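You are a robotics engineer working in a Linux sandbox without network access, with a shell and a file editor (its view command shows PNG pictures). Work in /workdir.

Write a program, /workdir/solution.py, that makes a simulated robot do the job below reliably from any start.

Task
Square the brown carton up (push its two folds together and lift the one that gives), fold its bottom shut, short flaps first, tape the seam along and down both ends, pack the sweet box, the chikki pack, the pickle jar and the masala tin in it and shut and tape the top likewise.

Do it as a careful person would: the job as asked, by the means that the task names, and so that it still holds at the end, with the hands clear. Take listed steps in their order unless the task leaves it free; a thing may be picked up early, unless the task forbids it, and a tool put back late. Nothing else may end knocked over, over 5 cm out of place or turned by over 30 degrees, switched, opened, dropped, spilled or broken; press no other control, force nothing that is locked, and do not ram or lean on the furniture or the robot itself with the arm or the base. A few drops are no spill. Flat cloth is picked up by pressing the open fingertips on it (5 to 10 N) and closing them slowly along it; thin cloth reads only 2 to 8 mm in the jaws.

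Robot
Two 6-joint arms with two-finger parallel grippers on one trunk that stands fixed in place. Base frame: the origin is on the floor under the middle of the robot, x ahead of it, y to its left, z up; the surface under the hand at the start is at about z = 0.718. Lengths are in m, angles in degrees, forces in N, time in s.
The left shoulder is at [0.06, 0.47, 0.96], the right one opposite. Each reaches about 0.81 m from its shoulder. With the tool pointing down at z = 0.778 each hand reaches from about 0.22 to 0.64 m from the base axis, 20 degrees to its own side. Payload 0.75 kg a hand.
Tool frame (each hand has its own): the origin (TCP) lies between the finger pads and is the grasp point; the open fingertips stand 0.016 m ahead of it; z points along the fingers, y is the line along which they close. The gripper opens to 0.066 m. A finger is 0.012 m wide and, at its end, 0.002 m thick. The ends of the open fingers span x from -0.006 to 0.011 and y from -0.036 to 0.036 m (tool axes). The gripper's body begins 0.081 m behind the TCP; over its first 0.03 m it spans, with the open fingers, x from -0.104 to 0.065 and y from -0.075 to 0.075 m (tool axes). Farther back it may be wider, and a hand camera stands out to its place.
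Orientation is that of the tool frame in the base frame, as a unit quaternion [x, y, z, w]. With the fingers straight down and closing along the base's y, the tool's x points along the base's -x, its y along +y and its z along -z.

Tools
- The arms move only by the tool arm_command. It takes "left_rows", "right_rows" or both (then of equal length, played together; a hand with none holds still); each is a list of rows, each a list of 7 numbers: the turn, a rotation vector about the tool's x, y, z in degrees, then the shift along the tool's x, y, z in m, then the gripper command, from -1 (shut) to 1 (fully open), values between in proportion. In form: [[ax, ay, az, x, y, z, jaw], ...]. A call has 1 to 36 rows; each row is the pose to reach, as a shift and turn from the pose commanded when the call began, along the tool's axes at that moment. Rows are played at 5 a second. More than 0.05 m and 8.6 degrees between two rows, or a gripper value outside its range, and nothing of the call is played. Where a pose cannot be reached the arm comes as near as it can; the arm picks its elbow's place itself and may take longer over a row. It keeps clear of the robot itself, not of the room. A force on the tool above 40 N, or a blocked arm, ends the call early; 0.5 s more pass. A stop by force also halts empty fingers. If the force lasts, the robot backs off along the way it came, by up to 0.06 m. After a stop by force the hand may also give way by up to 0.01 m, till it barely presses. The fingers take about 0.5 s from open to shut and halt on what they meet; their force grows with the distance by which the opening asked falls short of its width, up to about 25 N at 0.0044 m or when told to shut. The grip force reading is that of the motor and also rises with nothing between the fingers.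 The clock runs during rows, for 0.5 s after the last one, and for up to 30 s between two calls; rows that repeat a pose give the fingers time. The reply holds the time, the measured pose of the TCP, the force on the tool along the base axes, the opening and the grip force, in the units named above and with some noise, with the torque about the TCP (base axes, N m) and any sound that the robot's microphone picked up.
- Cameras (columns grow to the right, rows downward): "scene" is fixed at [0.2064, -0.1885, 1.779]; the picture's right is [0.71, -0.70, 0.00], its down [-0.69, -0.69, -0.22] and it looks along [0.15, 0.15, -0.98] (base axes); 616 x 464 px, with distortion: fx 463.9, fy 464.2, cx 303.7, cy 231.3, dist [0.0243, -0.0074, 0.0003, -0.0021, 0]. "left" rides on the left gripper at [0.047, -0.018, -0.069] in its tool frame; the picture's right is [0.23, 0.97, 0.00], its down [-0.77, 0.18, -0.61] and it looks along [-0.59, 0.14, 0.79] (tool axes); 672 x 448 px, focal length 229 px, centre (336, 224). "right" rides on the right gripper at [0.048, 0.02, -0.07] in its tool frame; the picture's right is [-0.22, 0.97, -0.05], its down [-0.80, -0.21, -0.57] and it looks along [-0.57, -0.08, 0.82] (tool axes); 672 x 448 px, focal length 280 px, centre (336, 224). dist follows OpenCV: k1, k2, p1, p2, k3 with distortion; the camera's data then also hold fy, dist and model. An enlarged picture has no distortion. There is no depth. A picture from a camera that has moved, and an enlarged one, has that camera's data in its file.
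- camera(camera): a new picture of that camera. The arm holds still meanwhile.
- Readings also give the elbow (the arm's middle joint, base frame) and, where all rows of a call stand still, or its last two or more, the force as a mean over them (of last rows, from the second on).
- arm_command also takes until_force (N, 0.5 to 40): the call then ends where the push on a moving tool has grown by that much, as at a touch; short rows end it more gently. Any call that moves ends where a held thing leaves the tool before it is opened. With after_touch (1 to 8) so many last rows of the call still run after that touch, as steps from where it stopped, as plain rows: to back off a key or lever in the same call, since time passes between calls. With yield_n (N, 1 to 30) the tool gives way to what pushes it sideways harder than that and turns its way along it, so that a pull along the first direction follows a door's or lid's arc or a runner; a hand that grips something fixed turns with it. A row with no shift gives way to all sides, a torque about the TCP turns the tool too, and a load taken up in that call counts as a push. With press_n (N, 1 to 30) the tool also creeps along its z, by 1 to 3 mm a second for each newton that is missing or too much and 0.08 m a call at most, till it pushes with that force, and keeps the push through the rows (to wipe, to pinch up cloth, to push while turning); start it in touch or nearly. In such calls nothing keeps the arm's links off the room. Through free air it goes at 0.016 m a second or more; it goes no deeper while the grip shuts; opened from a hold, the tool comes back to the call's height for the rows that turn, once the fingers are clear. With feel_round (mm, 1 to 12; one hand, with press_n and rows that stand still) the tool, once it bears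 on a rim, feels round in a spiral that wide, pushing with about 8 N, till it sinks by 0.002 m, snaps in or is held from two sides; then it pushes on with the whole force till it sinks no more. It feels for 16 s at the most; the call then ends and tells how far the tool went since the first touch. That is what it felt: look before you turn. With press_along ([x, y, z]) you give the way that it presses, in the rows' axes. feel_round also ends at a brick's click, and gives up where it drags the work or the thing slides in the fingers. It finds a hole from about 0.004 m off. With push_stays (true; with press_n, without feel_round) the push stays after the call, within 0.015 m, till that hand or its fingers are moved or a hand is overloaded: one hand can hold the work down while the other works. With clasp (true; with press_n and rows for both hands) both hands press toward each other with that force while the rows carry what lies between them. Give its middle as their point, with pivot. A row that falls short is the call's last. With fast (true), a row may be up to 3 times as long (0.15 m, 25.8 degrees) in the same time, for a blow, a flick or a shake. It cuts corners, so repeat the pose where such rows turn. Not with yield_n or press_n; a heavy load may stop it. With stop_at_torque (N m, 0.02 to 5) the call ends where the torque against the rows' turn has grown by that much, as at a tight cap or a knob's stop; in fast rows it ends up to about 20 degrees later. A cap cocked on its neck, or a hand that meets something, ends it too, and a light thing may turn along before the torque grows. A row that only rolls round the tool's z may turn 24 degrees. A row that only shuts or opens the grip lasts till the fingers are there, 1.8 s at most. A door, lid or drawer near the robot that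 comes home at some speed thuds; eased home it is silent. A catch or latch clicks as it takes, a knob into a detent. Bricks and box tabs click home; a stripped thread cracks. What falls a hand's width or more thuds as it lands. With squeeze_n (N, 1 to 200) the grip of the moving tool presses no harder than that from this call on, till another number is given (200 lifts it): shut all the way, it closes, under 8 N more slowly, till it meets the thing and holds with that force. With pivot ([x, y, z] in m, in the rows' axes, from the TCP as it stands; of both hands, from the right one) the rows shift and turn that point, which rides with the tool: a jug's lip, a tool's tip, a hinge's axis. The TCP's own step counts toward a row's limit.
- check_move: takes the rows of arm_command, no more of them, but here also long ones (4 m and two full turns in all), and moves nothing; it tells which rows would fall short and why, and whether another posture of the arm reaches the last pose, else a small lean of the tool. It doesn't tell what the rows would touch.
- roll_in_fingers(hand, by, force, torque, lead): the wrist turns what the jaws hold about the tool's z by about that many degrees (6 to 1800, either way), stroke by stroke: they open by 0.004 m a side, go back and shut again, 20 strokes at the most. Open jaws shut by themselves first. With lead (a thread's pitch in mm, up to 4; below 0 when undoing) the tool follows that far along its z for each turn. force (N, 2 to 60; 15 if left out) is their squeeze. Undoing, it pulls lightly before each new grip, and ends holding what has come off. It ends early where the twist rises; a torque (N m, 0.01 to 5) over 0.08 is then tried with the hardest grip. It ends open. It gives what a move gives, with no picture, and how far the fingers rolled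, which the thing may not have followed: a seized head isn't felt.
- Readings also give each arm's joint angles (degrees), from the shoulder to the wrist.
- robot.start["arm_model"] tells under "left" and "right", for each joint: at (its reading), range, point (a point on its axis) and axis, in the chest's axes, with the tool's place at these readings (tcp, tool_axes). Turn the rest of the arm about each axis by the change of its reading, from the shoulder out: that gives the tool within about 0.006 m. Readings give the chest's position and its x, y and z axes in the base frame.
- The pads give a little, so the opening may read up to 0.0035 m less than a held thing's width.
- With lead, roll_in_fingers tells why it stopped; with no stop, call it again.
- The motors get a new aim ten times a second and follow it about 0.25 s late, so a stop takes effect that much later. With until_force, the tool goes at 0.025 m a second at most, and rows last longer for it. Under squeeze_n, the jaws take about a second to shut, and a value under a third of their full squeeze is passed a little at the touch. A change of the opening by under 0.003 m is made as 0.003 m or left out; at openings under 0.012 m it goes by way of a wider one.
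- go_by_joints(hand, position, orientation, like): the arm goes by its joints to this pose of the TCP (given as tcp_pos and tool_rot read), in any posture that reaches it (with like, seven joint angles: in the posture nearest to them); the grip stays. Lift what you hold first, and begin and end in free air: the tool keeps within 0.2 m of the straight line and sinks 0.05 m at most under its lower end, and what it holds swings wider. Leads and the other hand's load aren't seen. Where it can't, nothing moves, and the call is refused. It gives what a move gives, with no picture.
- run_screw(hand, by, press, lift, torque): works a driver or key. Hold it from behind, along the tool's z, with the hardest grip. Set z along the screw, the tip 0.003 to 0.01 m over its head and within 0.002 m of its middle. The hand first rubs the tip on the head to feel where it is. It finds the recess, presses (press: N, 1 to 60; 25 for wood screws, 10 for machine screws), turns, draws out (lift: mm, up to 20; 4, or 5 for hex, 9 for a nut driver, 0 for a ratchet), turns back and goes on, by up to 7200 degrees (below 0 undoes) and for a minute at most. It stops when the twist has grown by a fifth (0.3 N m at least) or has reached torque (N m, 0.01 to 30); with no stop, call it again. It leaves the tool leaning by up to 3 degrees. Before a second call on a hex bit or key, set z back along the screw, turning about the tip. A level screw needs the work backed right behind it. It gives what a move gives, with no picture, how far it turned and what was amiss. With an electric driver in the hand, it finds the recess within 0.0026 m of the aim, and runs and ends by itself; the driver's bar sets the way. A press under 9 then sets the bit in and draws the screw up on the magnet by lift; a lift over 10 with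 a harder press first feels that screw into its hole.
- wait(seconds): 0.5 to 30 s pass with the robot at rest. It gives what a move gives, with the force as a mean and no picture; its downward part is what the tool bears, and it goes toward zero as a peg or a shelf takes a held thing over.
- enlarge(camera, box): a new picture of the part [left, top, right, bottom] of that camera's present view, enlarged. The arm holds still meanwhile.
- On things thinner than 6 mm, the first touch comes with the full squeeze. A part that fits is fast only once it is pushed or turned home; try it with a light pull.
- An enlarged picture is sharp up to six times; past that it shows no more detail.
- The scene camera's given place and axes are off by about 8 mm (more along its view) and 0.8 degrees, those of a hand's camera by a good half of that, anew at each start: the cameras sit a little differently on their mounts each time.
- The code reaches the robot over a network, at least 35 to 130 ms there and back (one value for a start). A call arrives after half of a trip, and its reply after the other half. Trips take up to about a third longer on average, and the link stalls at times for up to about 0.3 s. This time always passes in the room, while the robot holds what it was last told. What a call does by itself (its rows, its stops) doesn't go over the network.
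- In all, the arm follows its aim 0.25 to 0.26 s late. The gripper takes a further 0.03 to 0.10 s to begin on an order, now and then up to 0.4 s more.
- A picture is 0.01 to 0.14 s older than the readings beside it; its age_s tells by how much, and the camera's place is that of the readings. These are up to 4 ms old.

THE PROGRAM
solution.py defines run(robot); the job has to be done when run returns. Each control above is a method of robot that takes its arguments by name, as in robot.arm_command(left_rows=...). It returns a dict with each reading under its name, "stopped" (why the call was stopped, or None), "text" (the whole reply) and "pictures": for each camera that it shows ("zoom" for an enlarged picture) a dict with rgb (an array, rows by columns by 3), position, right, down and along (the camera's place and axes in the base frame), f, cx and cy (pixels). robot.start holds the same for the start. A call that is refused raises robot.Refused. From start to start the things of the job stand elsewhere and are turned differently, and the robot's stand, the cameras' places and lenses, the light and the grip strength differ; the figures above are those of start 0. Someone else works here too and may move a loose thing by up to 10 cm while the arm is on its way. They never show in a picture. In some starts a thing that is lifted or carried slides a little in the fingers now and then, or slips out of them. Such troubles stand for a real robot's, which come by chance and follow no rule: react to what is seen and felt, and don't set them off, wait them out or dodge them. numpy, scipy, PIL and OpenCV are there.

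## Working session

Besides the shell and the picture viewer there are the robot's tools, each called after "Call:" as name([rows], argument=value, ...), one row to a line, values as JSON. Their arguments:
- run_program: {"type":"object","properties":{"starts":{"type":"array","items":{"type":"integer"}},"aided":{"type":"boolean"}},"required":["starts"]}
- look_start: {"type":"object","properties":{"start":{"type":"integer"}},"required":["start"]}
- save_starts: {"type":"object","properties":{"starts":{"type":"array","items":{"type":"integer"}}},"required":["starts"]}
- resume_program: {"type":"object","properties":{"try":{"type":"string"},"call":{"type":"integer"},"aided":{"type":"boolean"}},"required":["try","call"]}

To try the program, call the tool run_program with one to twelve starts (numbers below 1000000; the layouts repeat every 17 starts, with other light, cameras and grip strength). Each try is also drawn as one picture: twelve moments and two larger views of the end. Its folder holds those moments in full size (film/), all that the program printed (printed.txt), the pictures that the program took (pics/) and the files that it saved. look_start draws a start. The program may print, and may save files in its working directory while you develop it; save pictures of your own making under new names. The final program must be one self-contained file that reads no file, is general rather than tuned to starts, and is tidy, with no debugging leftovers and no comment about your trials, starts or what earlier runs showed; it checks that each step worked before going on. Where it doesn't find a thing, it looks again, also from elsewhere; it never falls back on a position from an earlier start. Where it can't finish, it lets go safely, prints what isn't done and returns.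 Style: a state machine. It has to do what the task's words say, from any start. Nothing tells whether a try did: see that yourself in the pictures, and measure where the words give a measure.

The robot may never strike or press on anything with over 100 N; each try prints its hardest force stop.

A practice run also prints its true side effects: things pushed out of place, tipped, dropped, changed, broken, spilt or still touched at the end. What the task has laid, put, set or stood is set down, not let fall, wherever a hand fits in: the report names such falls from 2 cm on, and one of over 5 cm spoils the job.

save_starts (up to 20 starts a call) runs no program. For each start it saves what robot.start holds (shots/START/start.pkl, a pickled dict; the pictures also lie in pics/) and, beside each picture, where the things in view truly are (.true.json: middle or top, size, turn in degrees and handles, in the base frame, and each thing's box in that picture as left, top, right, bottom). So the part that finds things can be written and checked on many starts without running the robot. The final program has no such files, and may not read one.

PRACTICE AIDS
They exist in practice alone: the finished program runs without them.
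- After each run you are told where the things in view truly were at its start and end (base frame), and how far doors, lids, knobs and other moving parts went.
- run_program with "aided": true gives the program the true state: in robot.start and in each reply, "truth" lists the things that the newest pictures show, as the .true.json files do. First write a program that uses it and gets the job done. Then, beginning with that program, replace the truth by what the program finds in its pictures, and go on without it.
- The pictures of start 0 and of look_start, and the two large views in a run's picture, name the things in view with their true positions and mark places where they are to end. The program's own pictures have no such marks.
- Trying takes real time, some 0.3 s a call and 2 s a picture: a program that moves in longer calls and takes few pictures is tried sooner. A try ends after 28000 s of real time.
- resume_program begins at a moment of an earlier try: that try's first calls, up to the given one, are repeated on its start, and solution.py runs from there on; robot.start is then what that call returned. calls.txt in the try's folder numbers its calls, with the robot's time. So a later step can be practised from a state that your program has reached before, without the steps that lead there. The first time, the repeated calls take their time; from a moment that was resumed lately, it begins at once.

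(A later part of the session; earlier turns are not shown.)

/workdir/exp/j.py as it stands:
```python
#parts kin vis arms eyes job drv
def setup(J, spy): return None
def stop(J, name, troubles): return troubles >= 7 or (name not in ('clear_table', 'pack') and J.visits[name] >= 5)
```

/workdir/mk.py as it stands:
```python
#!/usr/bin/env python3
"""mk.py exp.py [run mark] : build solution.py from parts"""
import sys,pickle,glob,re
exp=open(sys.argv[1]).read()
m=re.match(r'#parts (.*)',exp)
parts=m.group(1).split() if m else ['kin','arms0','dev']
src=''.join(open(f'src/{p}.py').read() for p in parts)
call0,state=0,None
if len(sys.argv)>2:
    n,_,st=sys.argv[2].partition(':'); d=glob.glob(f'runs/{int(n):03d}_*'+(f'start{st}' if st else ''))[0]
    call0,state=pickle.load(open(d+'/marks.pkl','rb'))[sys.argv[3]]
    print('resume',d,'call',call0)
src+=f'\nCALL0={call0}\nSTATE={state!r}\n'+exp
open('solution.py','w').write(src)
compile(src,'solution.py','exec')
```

View /workdir/tmp/c.png

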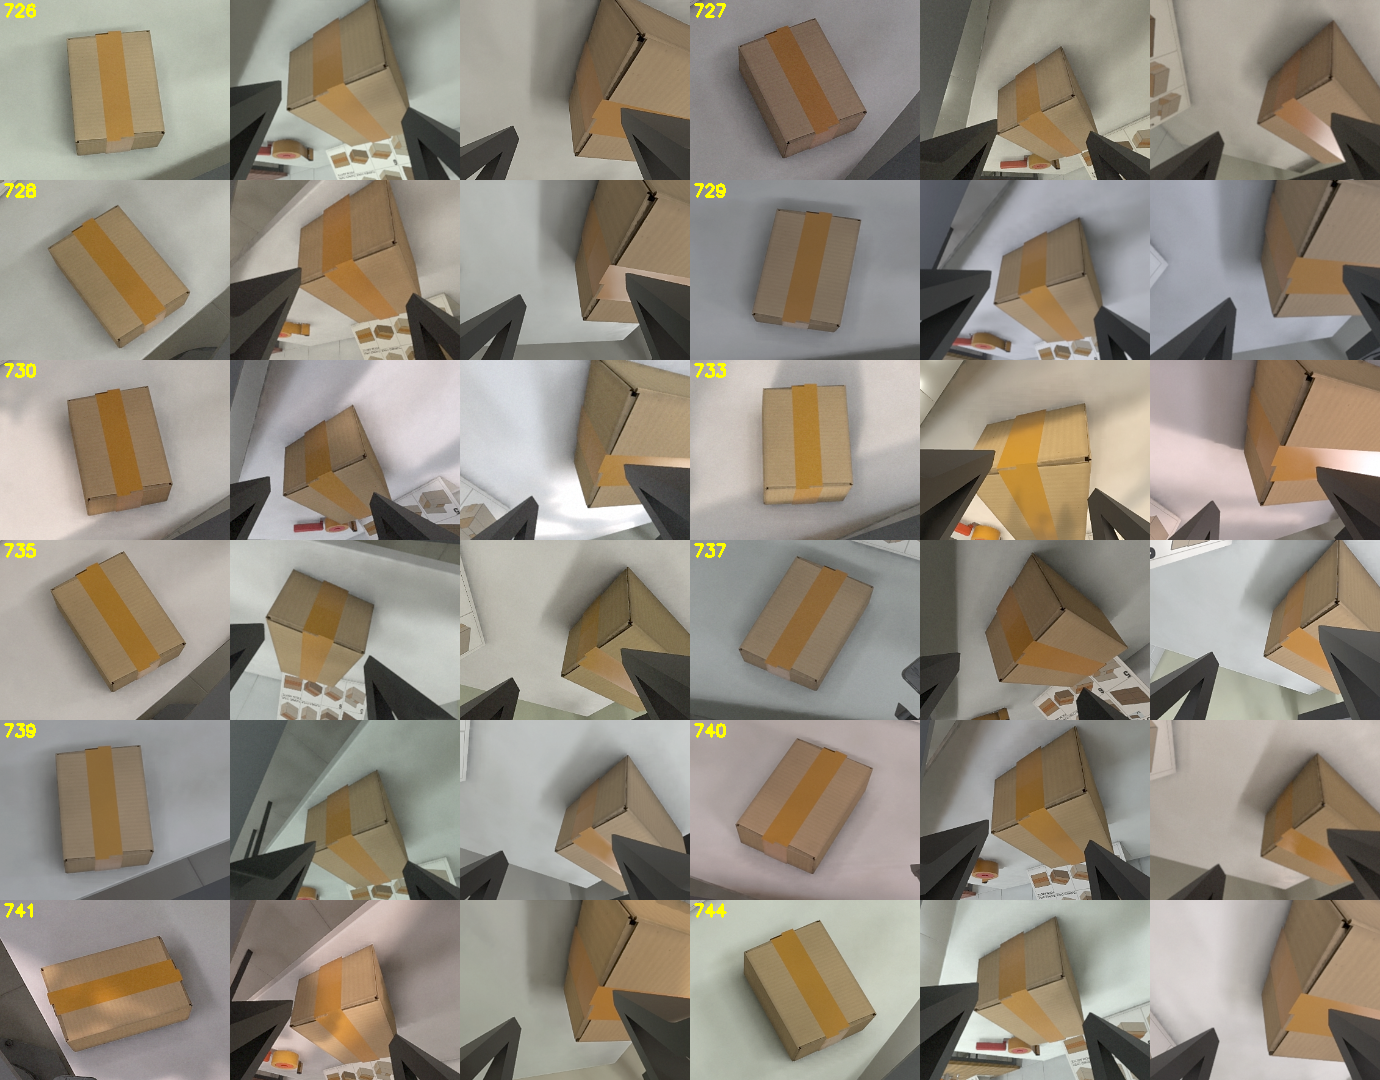

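View /workdir/tmp/b.png

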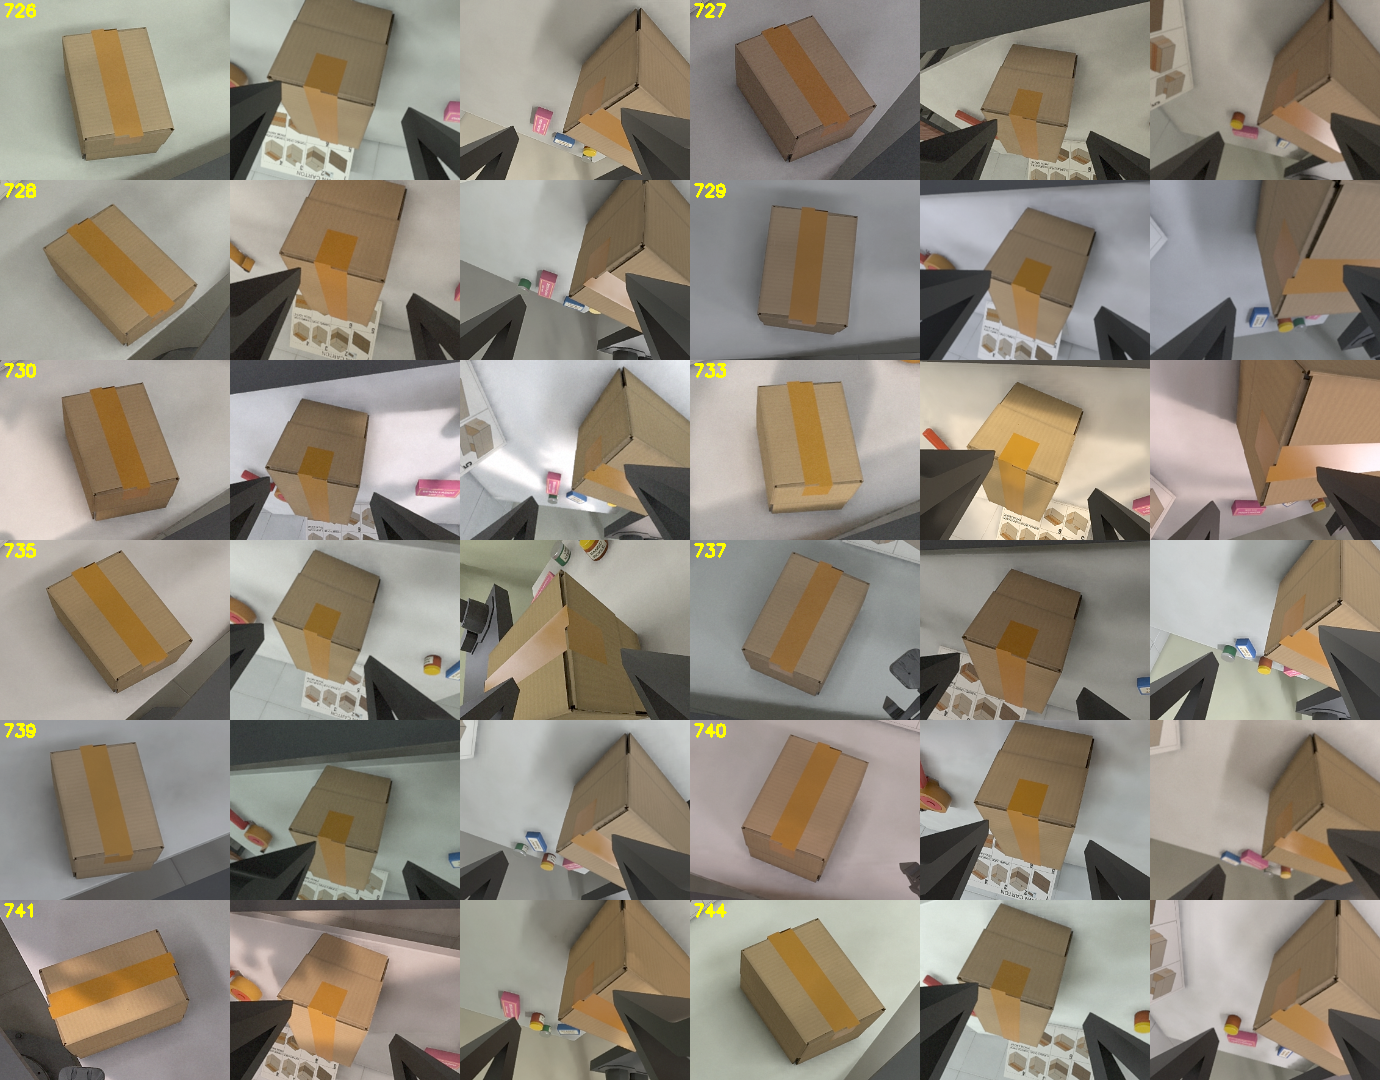

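View /workdir/tmp/a.png

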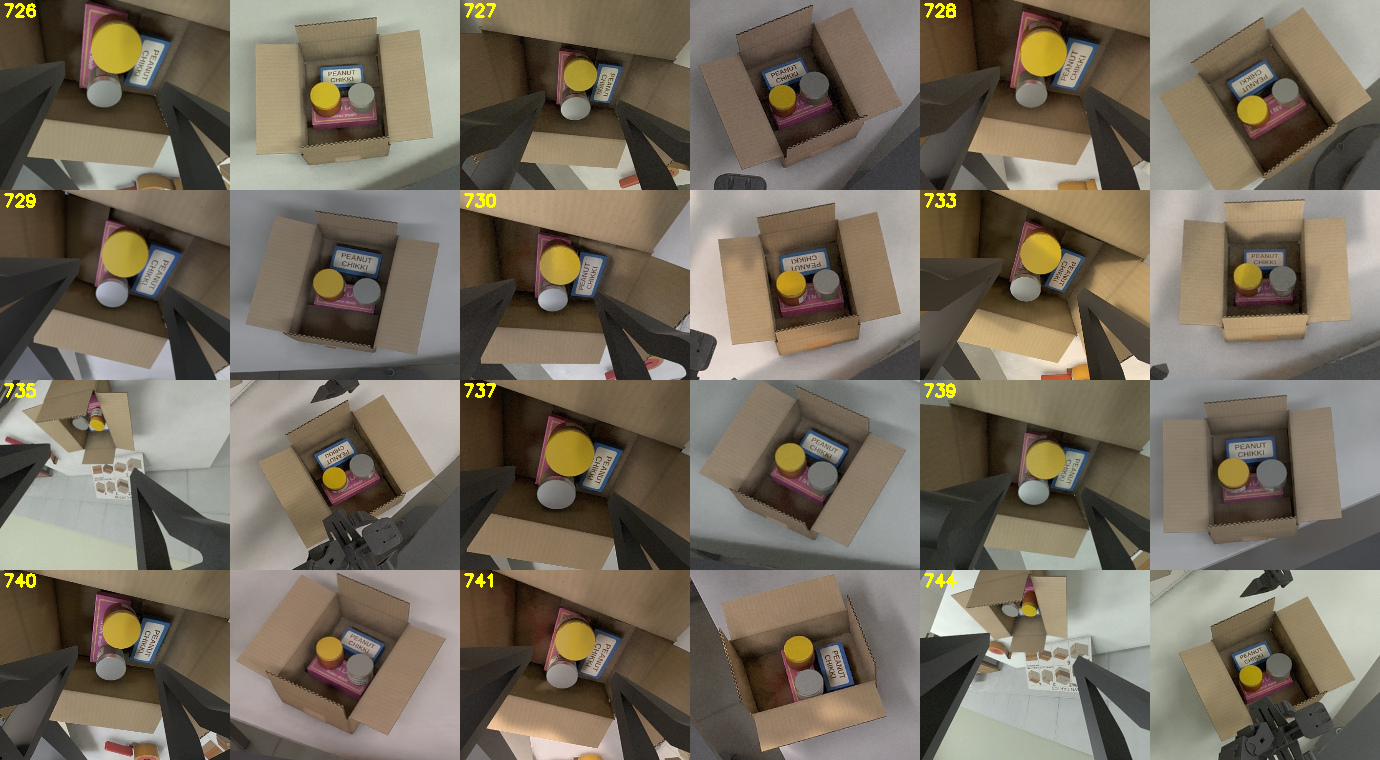

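```bash
cd /workdir; sed -n 98,175p src/job.py; head -c 600 runs/088_start739/calls.txt; echo; grep -an "stop" runs/088_start739/calls.txt runs/088_start737/calls.txt runs/088_start729/calls.txt | cut -c1-260
```

```text
        body.travel(hand, raised(T, 0.1) if name == GUN else hover(T, body.table), [raised(T, 0.05), T])
        T = look()
        body.travel(hand, raised(T, 0.045), [T])
        body.settle(hand)
        T = blend(T, look(), 0.5)
        if gap(body[hand].aim, T)[0] > 0.06:
            body.travel(hand, raised(T, 0.045), [T])
        for height in (0.011, 0):
            body.move(**{hand: raised(T, height)}, speed=0.04)
            if body[hand].tool[2, 3] - T[2, 3] > height + 0.006:
                raise Trouble(f'the fingers did not get round the {name}')
        body.settle(hand, within=0.003)
        self.homes.setdefault(name, self.frames[name])

    def take(self, name, hand, hold):
        """Grasp a thing and lift it."""
        body, arm = self.body, self.body[hand]
        if name == GUN:
            width, squeeze, weight, balls = 0.021, 200, 3.0, vec((-0.01, -0.01, 0.029, 0.065), (0.09, -0.05, 0.029, 0.04))
        else:
            x, y, z = self.halves[name]
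            width, squeeze, weight, balls = GOODS[name][1] - 0.002, 10, 1.5, vec(*[(k * (x - y), 0, 0, math.hypot(y, z)) for k in (0, -1, 1)])
        self.reach_for(name, hand, hold)
        body.grip(0, hand, squeeze=squeeze)
        if abs(arm.width - width) > 0.01:
            raise Trouble(f'the {name} is not in the jaws')
        self.load, self.hand = name, hand
        self.hold = self.first_hold = GUN_BRACED if name == GUN else hold
        del body.things[name]
        arm.held = np.c_[apply(inv(self.hold), balls[:, :3]), balls[:, 3]]
        arm.weight = (weight, arm.held[0, :3])
        body.move(**{hand: raised(arm.aim, 0.03)}, speed=0.03)
        body.move(**{hand: raised(arm.aim, 0.03)})

    def check_hold(self):
        """See how the load sits in the fingers now."""
        name = self.load
        if self.body[self.hand].width < 0.012:
            raise Trouble(f'the {name} has slipped out')
        if name == GUN:
            looks = [(GUN_RED, red_map), ([GUN_ROLL], roll_map)]
        elif name in COLOURS:
            looks = [([coloured_part(name, 2 * self.halves[name])], COLOURS[name])]
        else:
            return
        hold = self.eyes.find_held(self.hand, looks, self.first_hold, self.hold)
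        if hold is not None:
            self.hold = hold

    def release(self, frame, opening=OPEN):
        arm = self.body[self.hand]
        arm.weight, arm.held = (0.0, TIP), np.zeros((0, 4))
        self.note(self.load, frame)
        self.load = None
        self.body.grip(opening, self.hand)

    def set_down(self, frame):
        """Carry the load to a place on the table and let go of it there."""
        body, hand = self.body, self.hand
        body.travel(hand, raised(frame @ self.hold, 0.05), [frame @ self.hold])
        self.check_hold()
        T = frame @ self.hold
        body.move(**{hand: raised(T, 0.015)}, settle=0.002)
        body.move(**{hand: raised(T, -0.001)}, speed=0.02)
        self.release(frame)
        body.move(**{hand: raised(T, 0.07)})

    def grasp(self, name, turn, tilt, offset=0.0, side=0):
        """The tool's pose in the frame of one of the goods."""
        depth = 0.015 if name == 'chikki pack' else 0.019
        return upright(0, 0, 0, turn) @ placed(rot(EX, side) @ lean(EX, 90 - tilt), TIP, (offset, 0, self.halves[name][2] - depth))

    def grasps(self, name):
        turns, sides = (range(0, 360, 30), (0,)) if is_round(name) else ((0, 180), (0, 14, -14, 25, -25))
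        return (self.grasp(name, turn, tilt, -0.0005 * tilt * (not is_round(name)), side) for side in sides for tilt in (0, 15, 30, -15, 42) for turn in turns)

    def within_reach(self, name):
        """Whether the left hand will get at the thing once the open carton stands there."""
1 0.9 s go_by_joints
2 3.5 s arm_command
3 4.3 s go_by_joints
4 8.4 s arm_command
5 8.5 s camera
6 13.4 s arm_command
7 13.5 s camera
8 16.4 s arm_command
9 16.5 s camera
10 20.5 s arm_command
11 21.7 s go_by_joints
12 23.9 s arm_command
13 24.0 s camera
14 25.4 s arm_command
15 26.6 s go_by_joints
16 29.2 s arm_command
17 29.3 s camera
18 33.2 s arm_command
19 33.3 s camera
20 37.6 s arm_command
21 39.1 s go_by_joints
22 42.5 s arm_command
23 42.6 s camera
24 44.0 s arm_command
25 45.2 s go_by_joints
26 46.8 s arm_command
27 46.9 s camera
28 48.2 s arm_command
29 49.3 s go_by_joints
30 51.2 s
```

```bash
cd /workdir && ls runs/088_start739/pics | grep png | awk -F_ '$1+0>50 && $1+0<260' | sed 's/.png//;s/_left/l/;s/_right/r/;s/_zoom/z/;s/_scene/s/' | tr '\n' ' '; echo; cat mp.py; cat src/main.py; sed -n '/def let_go/,$p' src/job.py
```

```text
053r 056r 059r 061r 064r 069l 071l 075z 077l 082l 091l 099z 101l 103l 112l 120z 122l 125l 129r 134r 146r 149r 154r 158r 163r 168r 174r 177r 183r 186r 191r 194r 200r 203r 213r 226z 228l 231l 239l 246z 248l 250l 
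"""python3 mp.py RUN:START name... -> tmp/a.png (program's pictures by file name, brightened)"""
import sys,glob,cv2,numpy as np
r,s=sys.argv[1].split(':'); d=glob.glob(f'/workdir/runs/{int(r):03d}_start{s}')[0]
ims=[]
for n in sys.argv[2:]:
    f=glob.glob(f'{d}/pics/{int(n):03d}_*.png')[0]; im=cv2.resize(cv2.imread(f),(640,440)); im=np.clip(255*(im/255.)**0.7,0,255).astype(np.uint8)
    cv2.putText(im,f.split('/')[-1],(5,20),0,0.6,(0,255,255),2); ims.append(im)
while len(ims)%2: ims.append(ims[0]*0)
cv2.imwrite('/workdir/tmp/a.png',np.vstack([np.hstack(ims[i:i+2]) for i in range(0,len(ims),2)]))


def run(robot):
    job = Job(robot)
    state = job.survey
    while state:
        state = job.step(state)
    undone = [step for step in STEPS if step not in job.done]
    print('Not done: ' + ', '.join(undone) if undone else 'The carton is packed and taped.')
    def let_go(self):
        """Set down what is carried, open the hands and draw them back."""
        body, bench = self.body, self.bench
        body.rest()
        for h in HANDS:
            body.bear(h)
            if bench.load and bench.hand == h and body[h].width < 0.012:
                bench.release(bench.frames[bench.load])
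            if not (bench.load and bench.hand == h):
                body.grip(max(0.045, body[h].width + 0.012), h)
        for h in HANDS[::-1]:
            T = body[h].aim
            if body.room(h, body[h].goal) < 0.02:
                ways = [shifted(T, 0.05 * unit(way)) for way in (-T[:3, 2], EZ - T[:3, 2] + 1e-3, EZ, shoulder(h) - T[:3, 3])]
                paths = [path for path in (body[h].follow([blend(T, way, k / 5) for k in range(1, 6)], body[h].goal) for way in ways) if path]
                if paths:
                    body.play({h: max(paths, key=lambda path: sum(body.room(h, q) for q in path))})
        if bench.load:
            bench.set_down(bench.frames[bench.load])

    def step(self, state):
        """Run one state and return the next. After trouble, let go and take the work up again where that can be done."""
        self.visits[state.__name__] += 1
        if self.visits[state.__name__] > MOST_VISITS:
            return None
        try:
            return state()
        except (Trouble, self.body.robot.Refused) as trouble:
            print(f'{state.__name__}: {trouble}')
            self.visits['trouble'] += 1
        for _ in range(3):
            try:
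                self.let_go()
                break
            except (Trouble, self.body.robot.Refused) as trouble:
                print(f'letting go: {trouble}')
        fallback = {self.stand_up: self.square, self.take_gun: self.fold_longs, self.tape: self.fold_longs, self.calibrate: self.slide_flat}
        return fallback.get(state, state) if self.visits['trouble'] < MOST_TROUBLES else None
```

```bash
cd /workdir && python3 mp.py 88:739 129 134 146 149 158 203; grep -n "^MOST" src/*.py
```

```text
src/job.py:296:MOST_VISITS, MOST_TROUBLES = 16, 14
```

View /workdir/tmp/a.png

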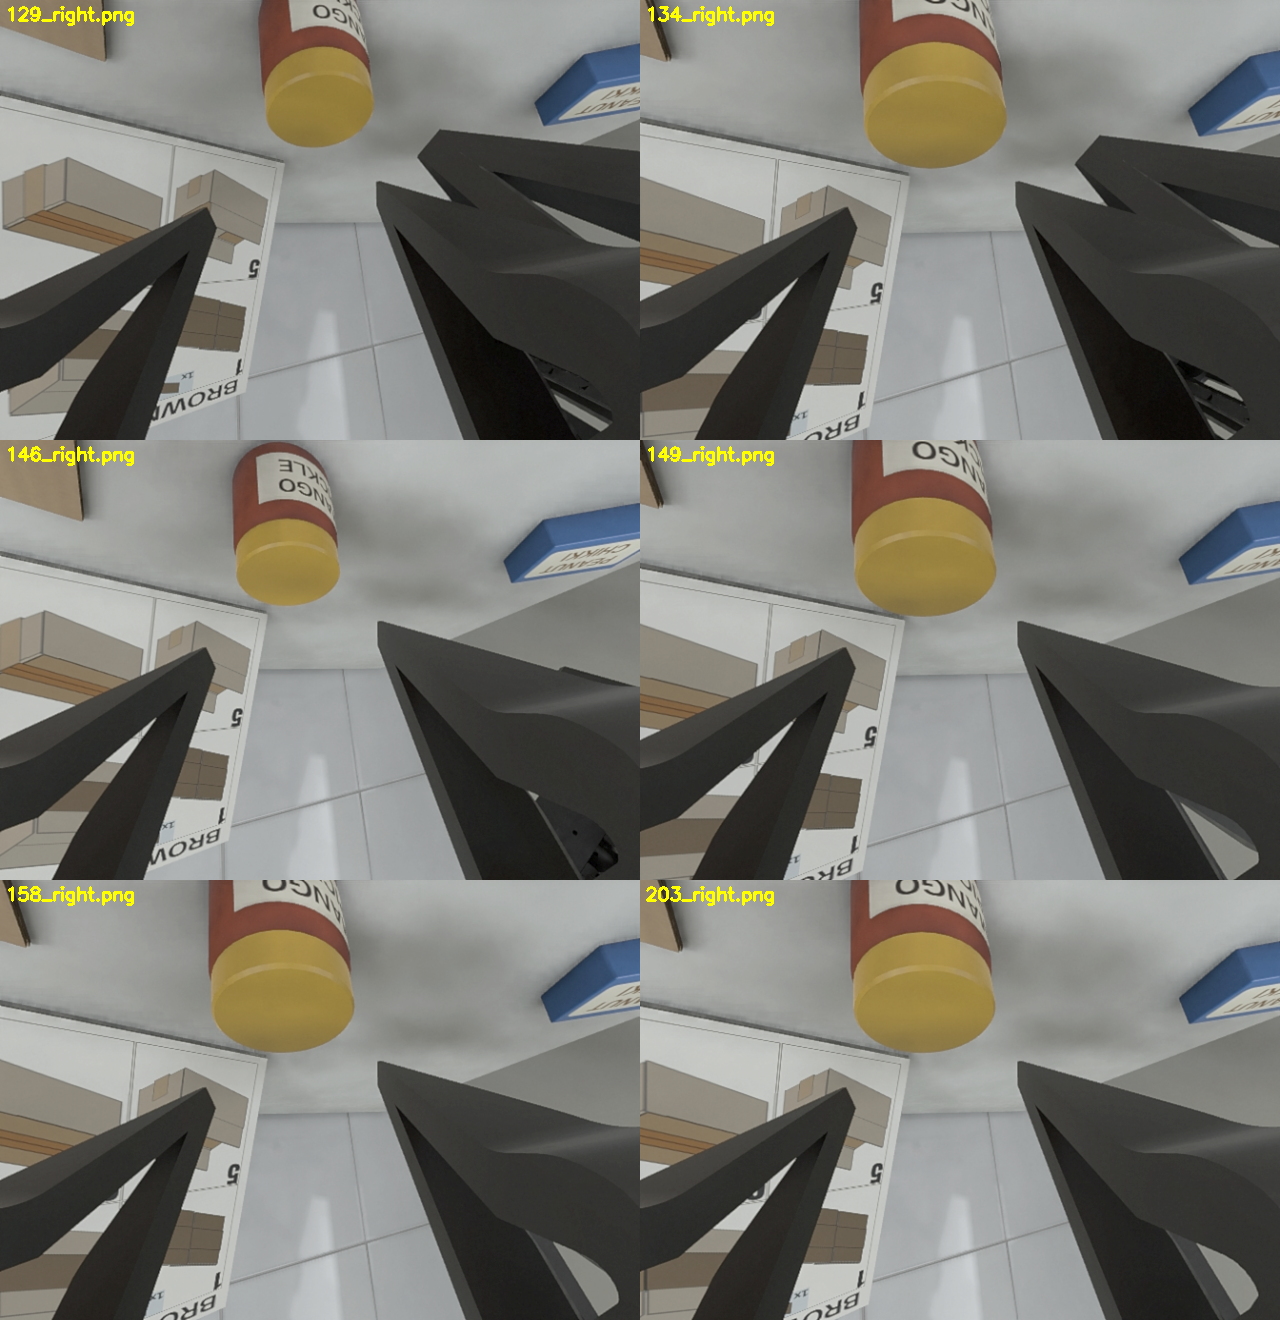

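```bash
cd /workdir && ./mk.py exp/j.py
```

```text
(no output)
```

Call:
run_program(starts=[729,737,739], aided=true)

```text
start 729: the program ran to its end; ended at 1512 s after 880 calls; force stops 0; side effects: none; picture: runs/089_start729/film.png
truly, at the start (base frame, m): brown carton middle [0.335, -0.193, 0.727], turned -95.0 degrees; sweet box middle [0.401, 0.081, 0.744], turned -108.0 degrees; brown carton inside top [0.286, -0.189, 0.804], turned -95.0 degrees; chikki pack middle [0.55, 0.261, 0.74], turned -111.0 degrees; pickle jar middle [0.592, 0.032, 0.756], turned 100.0 degrees; masala tin middle [0.318, 0.06, 0.747], turned 114.0 degrees; brown carton back top flap middle [0.416, -0.351, 0.736], turned to 0.0 degrees (shut 90.0, open 0.0); brown carton front top flap middle [0.429, -0.201, 0.727], turned to 0.0 degrees (shut 90.0, open 0.0); brown carton back wall middle [0.322, -0.342, 0.736], turned to 178.0 degrees (shut 90.0, open 0.0); brown carton left top flap middle [0.428, -0.166, 0.734], turned to 0.0 degrees (shut 90.0, open 0.0); brown carton left wall middle [0.339, -0.158, 0.734], turned to 2.0 degrees (shut 90.0, open 0.0); brown carton left bottom flap middle [0.249, -0.15, 0.734], turned to 0.0 degrees (shut 90.0, open 0.0); brown carton back bottom flap middle [0.229, -0.334, 0.736], turned to 0.0 degrees (shut 90.0, open 0.0); brown carton front bottom flap middle [0.242, -0.185, 0.727], turned to 0.0 degrees (shut 90.0, open 0.0); red tape gun middle [0.44, -0.599, 0.754], turned 42.0 degrees; leaflet middle [0.778, -0.271, 0.858], turned -87.0 degrees
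truly, at the end (base frame, m): brown carton middle [0.379, -0.148, 0.783], turned 161.0 degrees; red tape gun middle [0.442, -0.596, 0.754], turned 43.0 degrees
truly, parts that move: brown carton back top flap turns from 90 (shut) to 0 (open) degrees: 0 at the start, -153.6 to 90.5 on the way, 90.5 at the end; brown carton front top flap turns from 90 (shut) to 0 (open) degrees: 0 at the start, -149 to 90.5 on the way, 90.4 at the end; brown carton back wall turns from 90 (shut) to 0 (open) degrees: 178 at the start, 45 to 178 on the way, 92.6 at the end; brown carton left top flap turns from 90 (shut) to 0 (open) degrees: 0 at the start, 0 to 172 on the way, 96.1 at the end; brown carton left wall turns from 90 (shut) to 0 (open) degrees: 2 at the start, 2 to 135 on the way, 87.4 at the end; brown carton left bottom flap turns from 90 (shut) to 0 (open) degrees: 0 at the start, 0 to 172 on the way, 89.8 at the end; brown carton back bottom flap turns from 90 (shut) to 0 (open) degrees: 0 at the start, -7 to 90.4 on the way, 90.1 at the end; brown carton front bottom flap turns from 90 (shut) to 0 (open) degrees: 0 at the start, -7.4 to 90.4 on the way, 90 at the end

start 737: the program ran to its end; ended at 1443 s after 831 calls; force stops 1, the hardest at 41 N; side effects: none; picture: runs/089_start737/film.png
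truly, at the start (base frame, m): brown carton middle [0.367, -0.234, 0.715], turned -87.0 degrees; sweet box middle [0.343, 0.214, 0.732], turned 165.0 degrees; brown carton inside top [0.317, -0.236, 0.792], turned -87.0 degrees; chikki pack middle [0.452, -0.001, 0.729], turned -155.0 degrees; pickle jar middle [0.335, 0.06, 0.744], turned 174.0 degrees; masala tin middle [0.316, -0.046, 0.738], turned 146.0 degrees; brown carton back wall middle [0.375, -0.383, 0.724], turned to 178.0 degrees (shut 90.0, open 0.0); brown carton back top flap middle [0.469, -0.378, 0.724], turned to 0.0 degrees (shut 90.0, open 0.0); brown carton front top flap middle [0.46, -0.228, 0.715], turned to 0.0 degrees (shut 90.0, open 0.0); brown carton back bottom flap middle [0.281, -0.389, 0.724], turned to 0.0 degrees (shut 90.0, open 0.0); brown carton left top flap middle [0.454, -0.194, 0.722], turned to 0.0 degrees (shut 90.0, open 0.0); brown carton left wall middle [0.365, -0.199, 0.722], turned to 2.0 degrees (shut 90.0, open 0.0); leaflet middle [0.686, -0.353, 0.846], turned -100.0 degrees; brown carton front bottom flap middle [0.273, -0.239, 0.715], turned to 0.0 degrees (shut 90.0, open 0.0); brown carton left bottom flap middle [0.275, -0.204, 0.722], turned to 0.0 degrees (shut 90.0, open 0.0); red tape gun middle [0.32, -0.668, 0.742], turned 67.0 degrees
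truly, at the end (base frame, m): brown carton middle [0.388, -0.144, 0.771], turned 161.0 degrees; red tape gun middle [0.321, -0.672, 0.742], turned 69.0 degrees
truly, parts that move: brown carton back wall turns from 90 (shut) to 0 (open) degrees: 178 at the start, 45 to 178 on the way, 92.6 at the end; brown carton back top flap turns from 90 (shut) to 0 (open) degrees: 0 at the start, -149.5 to 90.5 on the way, 90.5 at the end; brown carton front top flap turns from 90 (shut) to 0 (open) degrees: 0 at the start, -151.3 to 90.5 on the way, 90.4 at the end; brown carton back bottom flap turns from 90 (shut) to 0 (open) degrees: 0 at the start, -7.6 to 90.4 on the way, 90.1 at the end; brown carton left top flap turns from 90 (shut) to 0 (open) degrees: 0 at the start, -1 to 172 on the way, 97.3 at the end; brown carton left wall turns from 90 (shut) to 0 (open) degrees: 2 at the start, 2 to 135 on the way, 87.4 at the end; brown carton front bottom flap turns from 90 (shut) to 0 (open) degrees: 0 at the start, -6.9 to 90.4 on the way, 90.1 at the end; brown carton left bottom flap turns from 90 (shut) to 0 (open) degrees: 0 at the start, 0 to 172 on the way, 89.8 at the end

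start 739: the program ran to its end; ended at 1316 s after 735 calls; force stops 0; side effects: none; picture: runs/089_start739/film.png
truly, at the start (base frame, m): brown carton middle [0.489, -0.191, 0.724], turned -106.0 degrees; sweet box middle [0.403, 0.234, 0.741], turned -42.0 degrees; brown carton inside top [0.441, -0.178, 0.801], turned -106.0 degrees; chikki pack middle [0.501, 0.071, 0.736], turned -10.0 degrees; pickle jar middle [0.513, -0.029, 0.753], turned -113.0 degrees; masala tin middle [0.311, 0.059, 0.744], turned -114.0 degrees; brown carton back wall middle [0.448, -0.336, 0.733], turned to 178.0 degrees (shut 90.0, open 0.0); brown carton back bottom flap middle [0.358, -0.31, 0.733], turned to 0.0 degrees (shut 90.0, open 0.0); brown carton left bottom flap middle [0.412, -0.133, 0.731], turned to 0.0 degrees (shut 90.0, open 0.0); brown carton back top flap middle [0.539, -0.361, 0.733], turned to 0.0 degrees (shut 90.0, open 0.0); brown carton front bottom flap middle [0.399, -0.166, 0.724], turned to 0.0 degrees (shut 90.0, open 0.0); brown carton left wall middle [0.499, -0.157, 0.731], turned to 2.0 degrees (shut 90.0, open 0.0); brown carton front top flap middle [0.579, -0.217, 0.724], turned to 0.0 degrees (shut 90.0, open 0.0); brown carton left top flap middle [0.585, -0.182, 0.731], turned to 0.0 degrees (shut 90.0, open 0.0); red tape gun middle [0.487, -0.588, 0.751], turned -1.0 degrees; leaflet middle [0.78, -0.218, 0.855], turned -104.0 degrees
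truly, at the end (base frame, m): brown carton middle [0.376, -0.141, 0.78], turned 161.0 degrees; red tape gun middle [0.488, -0.59, 0.751], turned 1.0 degrees
truly, parts that move: brown carton back wall turns from 90 (shut) to 0 (open) degrees: 178 at the start, 45 to 178 on the way, 92.6 at the end; brown carton back bottom flap turns from 90 (shut) to 0 (open) degrees: 0 at the start, -6.4 to 90.5 on the way, 90.1 at the end; brown carton left bottom flap turns from 90 (shut) to 0 (open) degrees: 0 at the start, 0 to 172 on the way, 89.9 at the end; brown carton back top flap turns from 90 (shut) to 0 (open) degrees: 0 at the start, -153 to 90.4 on the way, 90.4 at the end; brown carton front bottom flap turns from 90 (shut) to 0 (open) degrees: 0 at the start, -6.3 to 90.5 on the way, 90.1 at the end; brown carton left wall turns from 90 (shut) to 0 (open) degrees: 2 at the start, 2 to 135 on the way, 87.4 at the end; brown carton front top flap turns from 90 (shut) to 0 (open) degrees: 0 at the start, -151.7 to 90.5 on the way, 90.4 at the end; brown carton left top flap turns from 90 (shut) to 0 (open) degrees: 0 at the start, -3.9 to 172 on the way, 94.9 at the end
```

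```bash
cd /workdir && cp old/solution_088.py solution.py; for s in 729 737 739; do echo $s; grep -a '!!' runs/089_start$s/log.txt | cut -c1-260; done; cat l.sh; n=$(grep -an 'passed its limit' runs/089_start737/log.txt | head -1 | cut -d: -f1); sed -n "$((n-9)),$((n+9))p" runs/089_start737/log.txt | cut -c1-230
```

```text
729
*[722] !! tape: a move was stopped: stopped in row 18 (right hand): the held thing left the tool; the commanded pose is now the measured one ['tape:1991', 'set_down:1362', 'travel:785', 'play:635']
*[751] !! take_gun: the tape gun has been moved ['take_gun:1930', 'take:1325', 'reach_for:1304', 'look:1298']
737
*[81] !! clear_table: the chikki pack has been moved ['clear_table:1667', 'make_room:1661', '<genexpr>:1661', 'move_aside:1438', 'take:1325', 'reach_for:1307', 'look:1298']
*[517] !! pack: a move was stopped: stopped in row 24 (left hand): the force on the tool passed its limit at 41 N ['pack:2096', 'put_in:2113', 'travel:785', 'play:635']
*[543] !! pack: the sweet box has been moved ['pack:2096', 'put_in:2111', 'take:1325', 'reach_for:1304', 'look:1298']
739
#!/bin/bash
# l.sh run start from to : full log lines
awk -v a=$3 -v b=$4 '{n=$0; sub(/^.\[/,"",n); n=n+0; if(n>=a&&n<=b)print}' /workdir/runs/$(printf %03d $1)_*start$2/log.txt | grep -av '\] pic \|TEXT stopped' | cut -c2-${W:-200}
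 [509] reach_for L(328 274 59)e(0 1 -1)w66F(8 -6 -8) C(385 29 772) y160 t90 BBF=90 BTF=-77 FBF=90 FTF=-78? LBF=90 LW=88 RBF=90 
 [510] reach_for L(328 273 61)e(-0 -0 -0)w66F(2 -1 -10) C(385 29 772) y160 t90 BBF=90 BTF=-77 FBF=90 FTF=-78? LBF=90 LW=88 RBF=90 
 [511] pic 138 left look
 [511]   spot p138 sweet box (2 2 -1) 0
 [512] reach_for L(328 274 27)e(-1 0 0)w66F(0 -1 6) C(385 29 772) y160 t90 BBF=90 BTF=-77 FBF=90 FTF=-78? LBF=90 LW=88 RBF=90 
 [513] reach_for L(328 274 16)e(-0 0 -0)w66F(1 1 6) C(385 29 772) y160 t90 BBF=90 BTF=-77 FBF=90 FTF=-78? LBF=90 LW=88 RBF=90 
 [514] take L(329 274 16)e(1 -0 -0)w50F(-5 4 4) C(385 29 772) y160 t90 BBF=90 BTF=-77 FBF=90 FTF=-78? LBF=90 LW=88 RBF=90 
 [515] take L(329 274 45)e(0 0 -0)w50F(4 -4 -11) C(385 29 772) y160 t90 BBF=90 BTF=-77 FBF=90 FTF=-78? LBF=90 LW=88 RBF=90 load(320 261 49) y-120 t0
 [516] take L(329 274 75)e(1 0 -1)w50F(-1 -0 -11) C(385 29 772) y160 t90 BBF=90 BTF=-77 FBF=90 FTF=-78? LBF=90 LW=88 RBF=90 load(320 261 78) y-120 t0
 [517] TEXT stopped in row 24 (left hand): the force on the tool passed its limit at 41 N (the readings are from after the stop); the commanded pose is now the measured one
 [517] put_in L(402 657 278)e(-1 0 0)w51F(1 -2 0) C?(385 29 772) y160 t90 BBF=90? BTF=-77? FBF=90? FTF=-78? LBF=90? LW=88? RBF=90? load(394 642 245) y171 t90
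*[517] !! pack: a move was stopped: stopped in row 24 (left hand): the force on the tool passed its limit at 41 N ['pack:2096', 'put_in:2113', 'travel:785', 'play:635']
 [520] set_down L(331 273 68)e(3 -1 2)w50F(4 0 8) C(385 29 772) y160 t90 BBF=90 BTF=-77 FBF=90 FTF=-78? LBF=90 LW=88 RBF=90 load(314 245 56) y-120 t48
 [521] pic 139 left check_hold
*[521]   held p139 sweet box s0.26  err 
 [522] set_down L(330 273 33)e(1 -1 2)w50F(2 -1 5) C(385 29 772) y160 t90 BBF=90 BTF=-77 FBF=90 FTF=-78? LBF=90 LW=88 RBF=90 load(309 241 39) y-120 t21
 [523] set_down L(329 275 30)e(0 1 -1)w50F(-3 2 5) C(385 29 772) y160 t90 BBF=90 BTF=-77 FBF=90 FTF=-78? LBF=90 LW=88 RBF=90 load(309 242 37) y-120 t19
 [524] set_down L(329 275 15)e(1 1 1)w50F(2 0 6) C(385 29 772) y160 t90 BBF=90 BTF=-77 FBF=90 FTF=-78? LBF=90 LW=88 RBF=90 load(309 242 28) y-120 t9
 [525] release L(328 275 13)e(-0 1 -1)w66F(0 -0 5) C(385 29 772) y160 t90 BBF=90 BTF=-77 FBF=90 FTF=-78? LBF=90 LW=88 RBF=90 
```

```bash
cd /workdir && sed -n '/    def room/,$p' src/arms.py | sed -n '12,200p'; sed -n '/    def put_in/,/    def finish/p' src/job.py; sed -n 174,246p src/job.py
```

```text
    def route(self, hand, goal, margin=0.03):
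        """Postures between which the arm can swing freely, from where it is to the goal."""
        start = self[hand].goal
        ends = [(q, min(self.room(hand, q), margin) - 0.003) for q in (start, goal)]

        def free(a, b):
            n = math.ceil(np.abs((b - a) * (1, 1, 1, 0.4, 0.5, 0.4)).max() / 2.5)
            for k in sorted(range(1, n + 1), key=lambda k: -(k & -k)):
                q = a + (b - a) * k / n
                if self.room(hand, q) < min(margin, *(room + 0.0008 * np.abs(q - end).max() for end, room in ends)):
                    return False
            return True

        if free(start, goal):
            return [start, goal]
        rng = np.random.default_rng(0)
        reached = ([[start]], [[goal]])
        for attempt in range(900):
            side = attempt % 2
            way = reached[side][rng.integers(len(reached[side])) if attempt > 60 else 0]
            toward = (goal, start)[side] - way[-1]
            q = way[-1] + toward * rng.uniform(0, 0.7) + rng.normal(0, 1, 6) * vec(10, 8, 10, 15, 15, 15) * min(0.3 + attempt / 80, 2.5)
            q[1] -= rng.uniform(0, 25)
            q = np.clip(q, np.maximum(JOINT_LO + 5, vec(-60, -45, 25, -175, -175, -175)), np.minimum(JOINT_HI - 5, vec(95, 65, 150, 175, 175, 175)))
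            if not free(way[-1], q):
                continue
            reached[side].append(way + [q])
            for rest in sorted(reached[1 - side], key=lambda w: np.abs(w[-1] - q).sum())[:3]:
                if free(q, rest[-1]):
                    whole = (way + [q] + rest[::-1])[::1 - 2 * side]
                    short = [0]
                    while short[-1] < len(whole) - 1:
                        i = short[-1]
                        short.append(next(j for j in range(len(whole) - 1, i, -1) if j == i + 1 or free(whole[i], whole[j])))
                    return [whole[i] for i in short]
        raise Trouble(f'no free way for the {hand} arm')

    def posture_for(self, hand, poses):
        """The joint path through these poses that suits the arm best, or None."""
        arm = self[hand]
        fine = [poses[0]]
        for A, B in zip(poses, poses[1:]):
            d, a = gap(A, B)
            n = max(1, math.ceil(max(d / 0.02, a / 8)))
            fine += [blend(A, B, (k + 1) / n) for k in range(n)]
        paths = [p for p in (arm.follow(fine, q) for q in arm.solutions(poses[0])) if p]
        return min(paths, key=lambda p: np.abs(p[0] - arm.goal).sum() + 2 * abs(p[0][3]) - 60 * min(12, *map(slack, p)), default=None)

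    def can(self, hand, poses, skip=(), margin=0.002, also=(), elbow=30):
        """Whether the open hand can go through these poses with ease, touching only the table and what is skipped."""
        path = self.posture_for(hand, poses)
        return bool(path) and all(slack(q) > 4 and q[2] > elbow for q in path) and all(
            self.room(hand, q, OPEN, (*skip, 'table', 'arm'), also) > margin for q in path[::-1])

    def travel(self, hand, target, then=()):
        """Go round everything to a pose, in a posture from which the poses in `then` can follow; or to a posture."""
        arm = self[hand]
        if target.ndim == 2:
            path = self.posture_for(hand, [target, *then])
            if path is None:
                raise Trouble(f'the {hand} hand cannot reach its work')
            target = path[0]
        if np.abs(target - arm.goal).max() < 0.01:
            return
        if not arm.sure and self.room(hand, arm.goal) > 0.02:
            self.by_joints(hand, arm.goal)
        stops = self.route(hand, target)
        pace = 0.6 if len(arm.held) else 1.0
        path = []
        for a, b in zip(stops, stops[1:]):
            probes = [forward(hand, a + (b - a) * k / 6)[0] for k in range(7)]
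            worst = max(max(d / 0.044, t / 7.8) for d, t in map(gap, probes, probes[1:]))
            n = max(1, math.ceil(max(6 * worst, np.abs(b - a).max() / 10) / pace))
            path += [a + (b - a) * k / n for k in [0.4, *range(1, n), n - 0.3, n]]
        # rows can't take the wrist through its straight posture
        for k, (bent, part) in enumerate(itertools.groupby(path + path[-1:], lambda q: abs(q[4]) > 7)):
            part = list(part)
            if bent and k or not bent and part[-1] is path[-1]:
                self.by_joints(hand, part[0 if bent else -1])
            if bent:
                self.play({hand: part})
        if np.abs(arm.q - arm.goal).max() > 12 or gap(arm.tool, arm.aim)[0] > 0.025:
            self.guess_command(arm)
            raise Trouble(f'the {hand} arm did not arrive')
    def put_in(self, name, hold):
        body, bench = self.body, self.bench
        x, y, floor = self.slot(name)
        base = raised(self.frame, bench.halves[name][2] - ON_BOTTOM)

        def held_at(share, y, z):
            return base @ pose((x * share, y, z), rot(EY, -14 * (x > 0.03)) @ rot(EZ, -heading(hold[:3, 1]))) @ bench.hold

        bench.take(name, 'left', hold)
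        self.packing = name
        body.travel('left', held_at(0.5, 0.04, 0.15), [held_at(1, y, floor)])
        bench.check_hold()
        body.move(left=held_at(0.75, y / 2, 0.127), settle=0.0015)
        body.move(left=[held_at(0.75, y, floor + 0.065), held_at(0.75, y, floor + 0.045), held_at(1, y, floor + 0.035)], speed=0.05, settle=0.002)
        body.move(left=held_at(1, y, floor), speed=0.025)
        bench.release(base @ upright(x, y, floor, -90), min(body['left'].width + 0.008, OPEN))
        body.move(left=held_at(1, y, floor + 0.03), speed=0.04)
        body.move(left=[held_at(0.75, y, floor + 0.045), held_at(0.75, y / 2, 0.127), held_at(0.5, 0.04, 0.15)])

    # -- ending

    def finish(self):
    def within_reach(self, name):
        """Whether the left hand will get at the thing once the open carton stands there."""
        return any(self.graspable(name, 'left', hold, self.frames[name], -0.002, (*GOODS, 'carton'), self.open_carton) for hold in self.grasps(name))

    def graspable(self, name, hand, hold, frame, margin=0.002, skip=(), also=()):
        T, table = frame @ hold, self.body.table
        if max(box[0][2, 3] for box in self.body.things['carton']) < table + 0.02:
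            skip = (*skip, 'carton')
        first, elbow = (raised(T, 0.1), 50) if name == GUN else (hover(T, table), np.interp(margin, (0.002, 0.01), (30, 44)))
        return self.body.can(hand, [first, raised(T, 0.05), T], (name, *skip), margin, also, elbow)

    def packing_grasp(self, name, frame, margin=0.002, skip=()):
        """A grasp from above with which the left hand can take the thing from beside the open carton, or None."""
        if is_round(name):
            out = heading(frame[:3, 3] - shoulder('left')) - heading(frame[:3, 0])
            holds = [self.grasp(name, out + turn, 10) for turn in sorted(range(-150, 151, 30), key=abs)]
        else:
            holds = sorted((self.grasp(name, turn, 0, 0.013) for turn in (0, 180)), key=lambda hold: (frame @ hold)[:3, 0] @ (0.5, -1, 0))
        return next((hold for hold in holds if self.graspable(name, 'left', hold, frame, margin, (*skip, 'carton'), self.open_carton)), None)

    def footprint(self, name):
        return drum(self.halves[name][0], (0,), n=12) if name != GUN and is_round(name) else rim_points(self.shapes(name, np.eye(4)))

    def stands_in(self, name, zone):
        return plan_at(distance_plan(zone), apply(self.frames[name], self.footprint(name))).min() < 0.002

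    def plan_move(self, name, zone, to_pack, skip=()):
        """A hand, a grasp and a place out of the zone, best one to pack the thing from; else a place nearer to the left hand."""
        here = self.frames[name]
        places = block(np.arange(0.24, 0.76, 0.012), np.arange(-0.1, 0.6, 0.012), (0,) if is_round(name) else range(0, 360, 30))
        frames = np.array([upright(x, y, self.body.table + self.halves[name][2], yaw) for x, y, yaw in places])
        rims = np.einsum('nij,kj->nki', frames[:, :3, :3], self.footprint(name)) + frames[:, None, :3, 3]
        free, outside, inside = (plan_at(plan, rims).min(1) for plan in (self.clear_of((name, *skip)), distance_plan(zone), self.eyes.inside))
        beside = plan_at(distance_plan(map(corners, self.open_carton)), places)
        far = np.linalg.norm(places[:, :2] - shoulder('left')[:2], axis=1)
        safe = (free > 0.025) & (inside > 0.012)
        cost = (0.1 * np.linalg.norm(places[:, :2] - here[:2, 3], axis=1) + np.maximum(far, 0.56)
                - np.minimum(free, 0.035) - np.minimum(outside, 0.02) - np.minimum(inside, 0.025))
        nearer = far < np.linalg.norm((here[:3, 3] - shoulder('left'))[:2]) - 0.03
        goals = (('left', (outside > 0.01) & (beside > 0.05) & (far < 0.61), cost, True),
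                 ('left', (outside > 0.01) & (far < 0.72) & (not to_pack), cost, False),
                 ('right', nearer, 0.5 * far + cost, False))
        for hand, allowed, order, final in goals:
            ranked = frames[safe & allowed][np.argsort(order[safe & allowed])]
            holds = [hold for hold in self.grasps(name) if self.graspable(name, hand, hold, here, skip=skip)]
            for hold in holds[::len(holds) // 10 + 1]:
                for frame in (*ranked[:40], *ranked[40::len(ranked) // 200 + 1]):
                    if is_round(name):
                        swing = heading(frame[:3, 3] - shoulder(hand)) - heading(here[:3, 3] - shoulder(hand))
                        frame = pose(frame[:3, 3], rot(EZ, swing) @ here[:3, :3])
                    if self.graspable(name, hand, hold, frame, 0.006, skip, self.open_carton * (hand == 'left' and not final)):
                        if not final or self.packing_grasp(name, frame, 0.01, skip) is not None:
                            return hand, hold, frame
        return None

    def move_aside(self, name, zone, to_pack=False):
        """Move one of the goods out of the zone; whether there was a way to."""
        plan = self.plan_move(name, zone, to_pack)
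        if plan:
            self.take(name, *plan[:2])
            self.set_down(plan[2])
        return bool(plan)

    def make_way(self, name, zone, to_pack=False):
        """Move one of the goods that keep this one from being moved; whether there was a way to."""
        others = [other for other in GOODS if other in self.frames and other != name]
        for group in [*([other] for other in others), others]:
            if plan := self.plan_move(name, zone, to_pack, group):
                needed = [drum(0.11, (0,), self.frames[name][:2, 3]), drum(0.09, (0,), plan[2][:2, 3])]
                if any(self.stands_in(other, needed) and self.move_aside(other, zone + needed) for other in group):
                    return True
        return False
```

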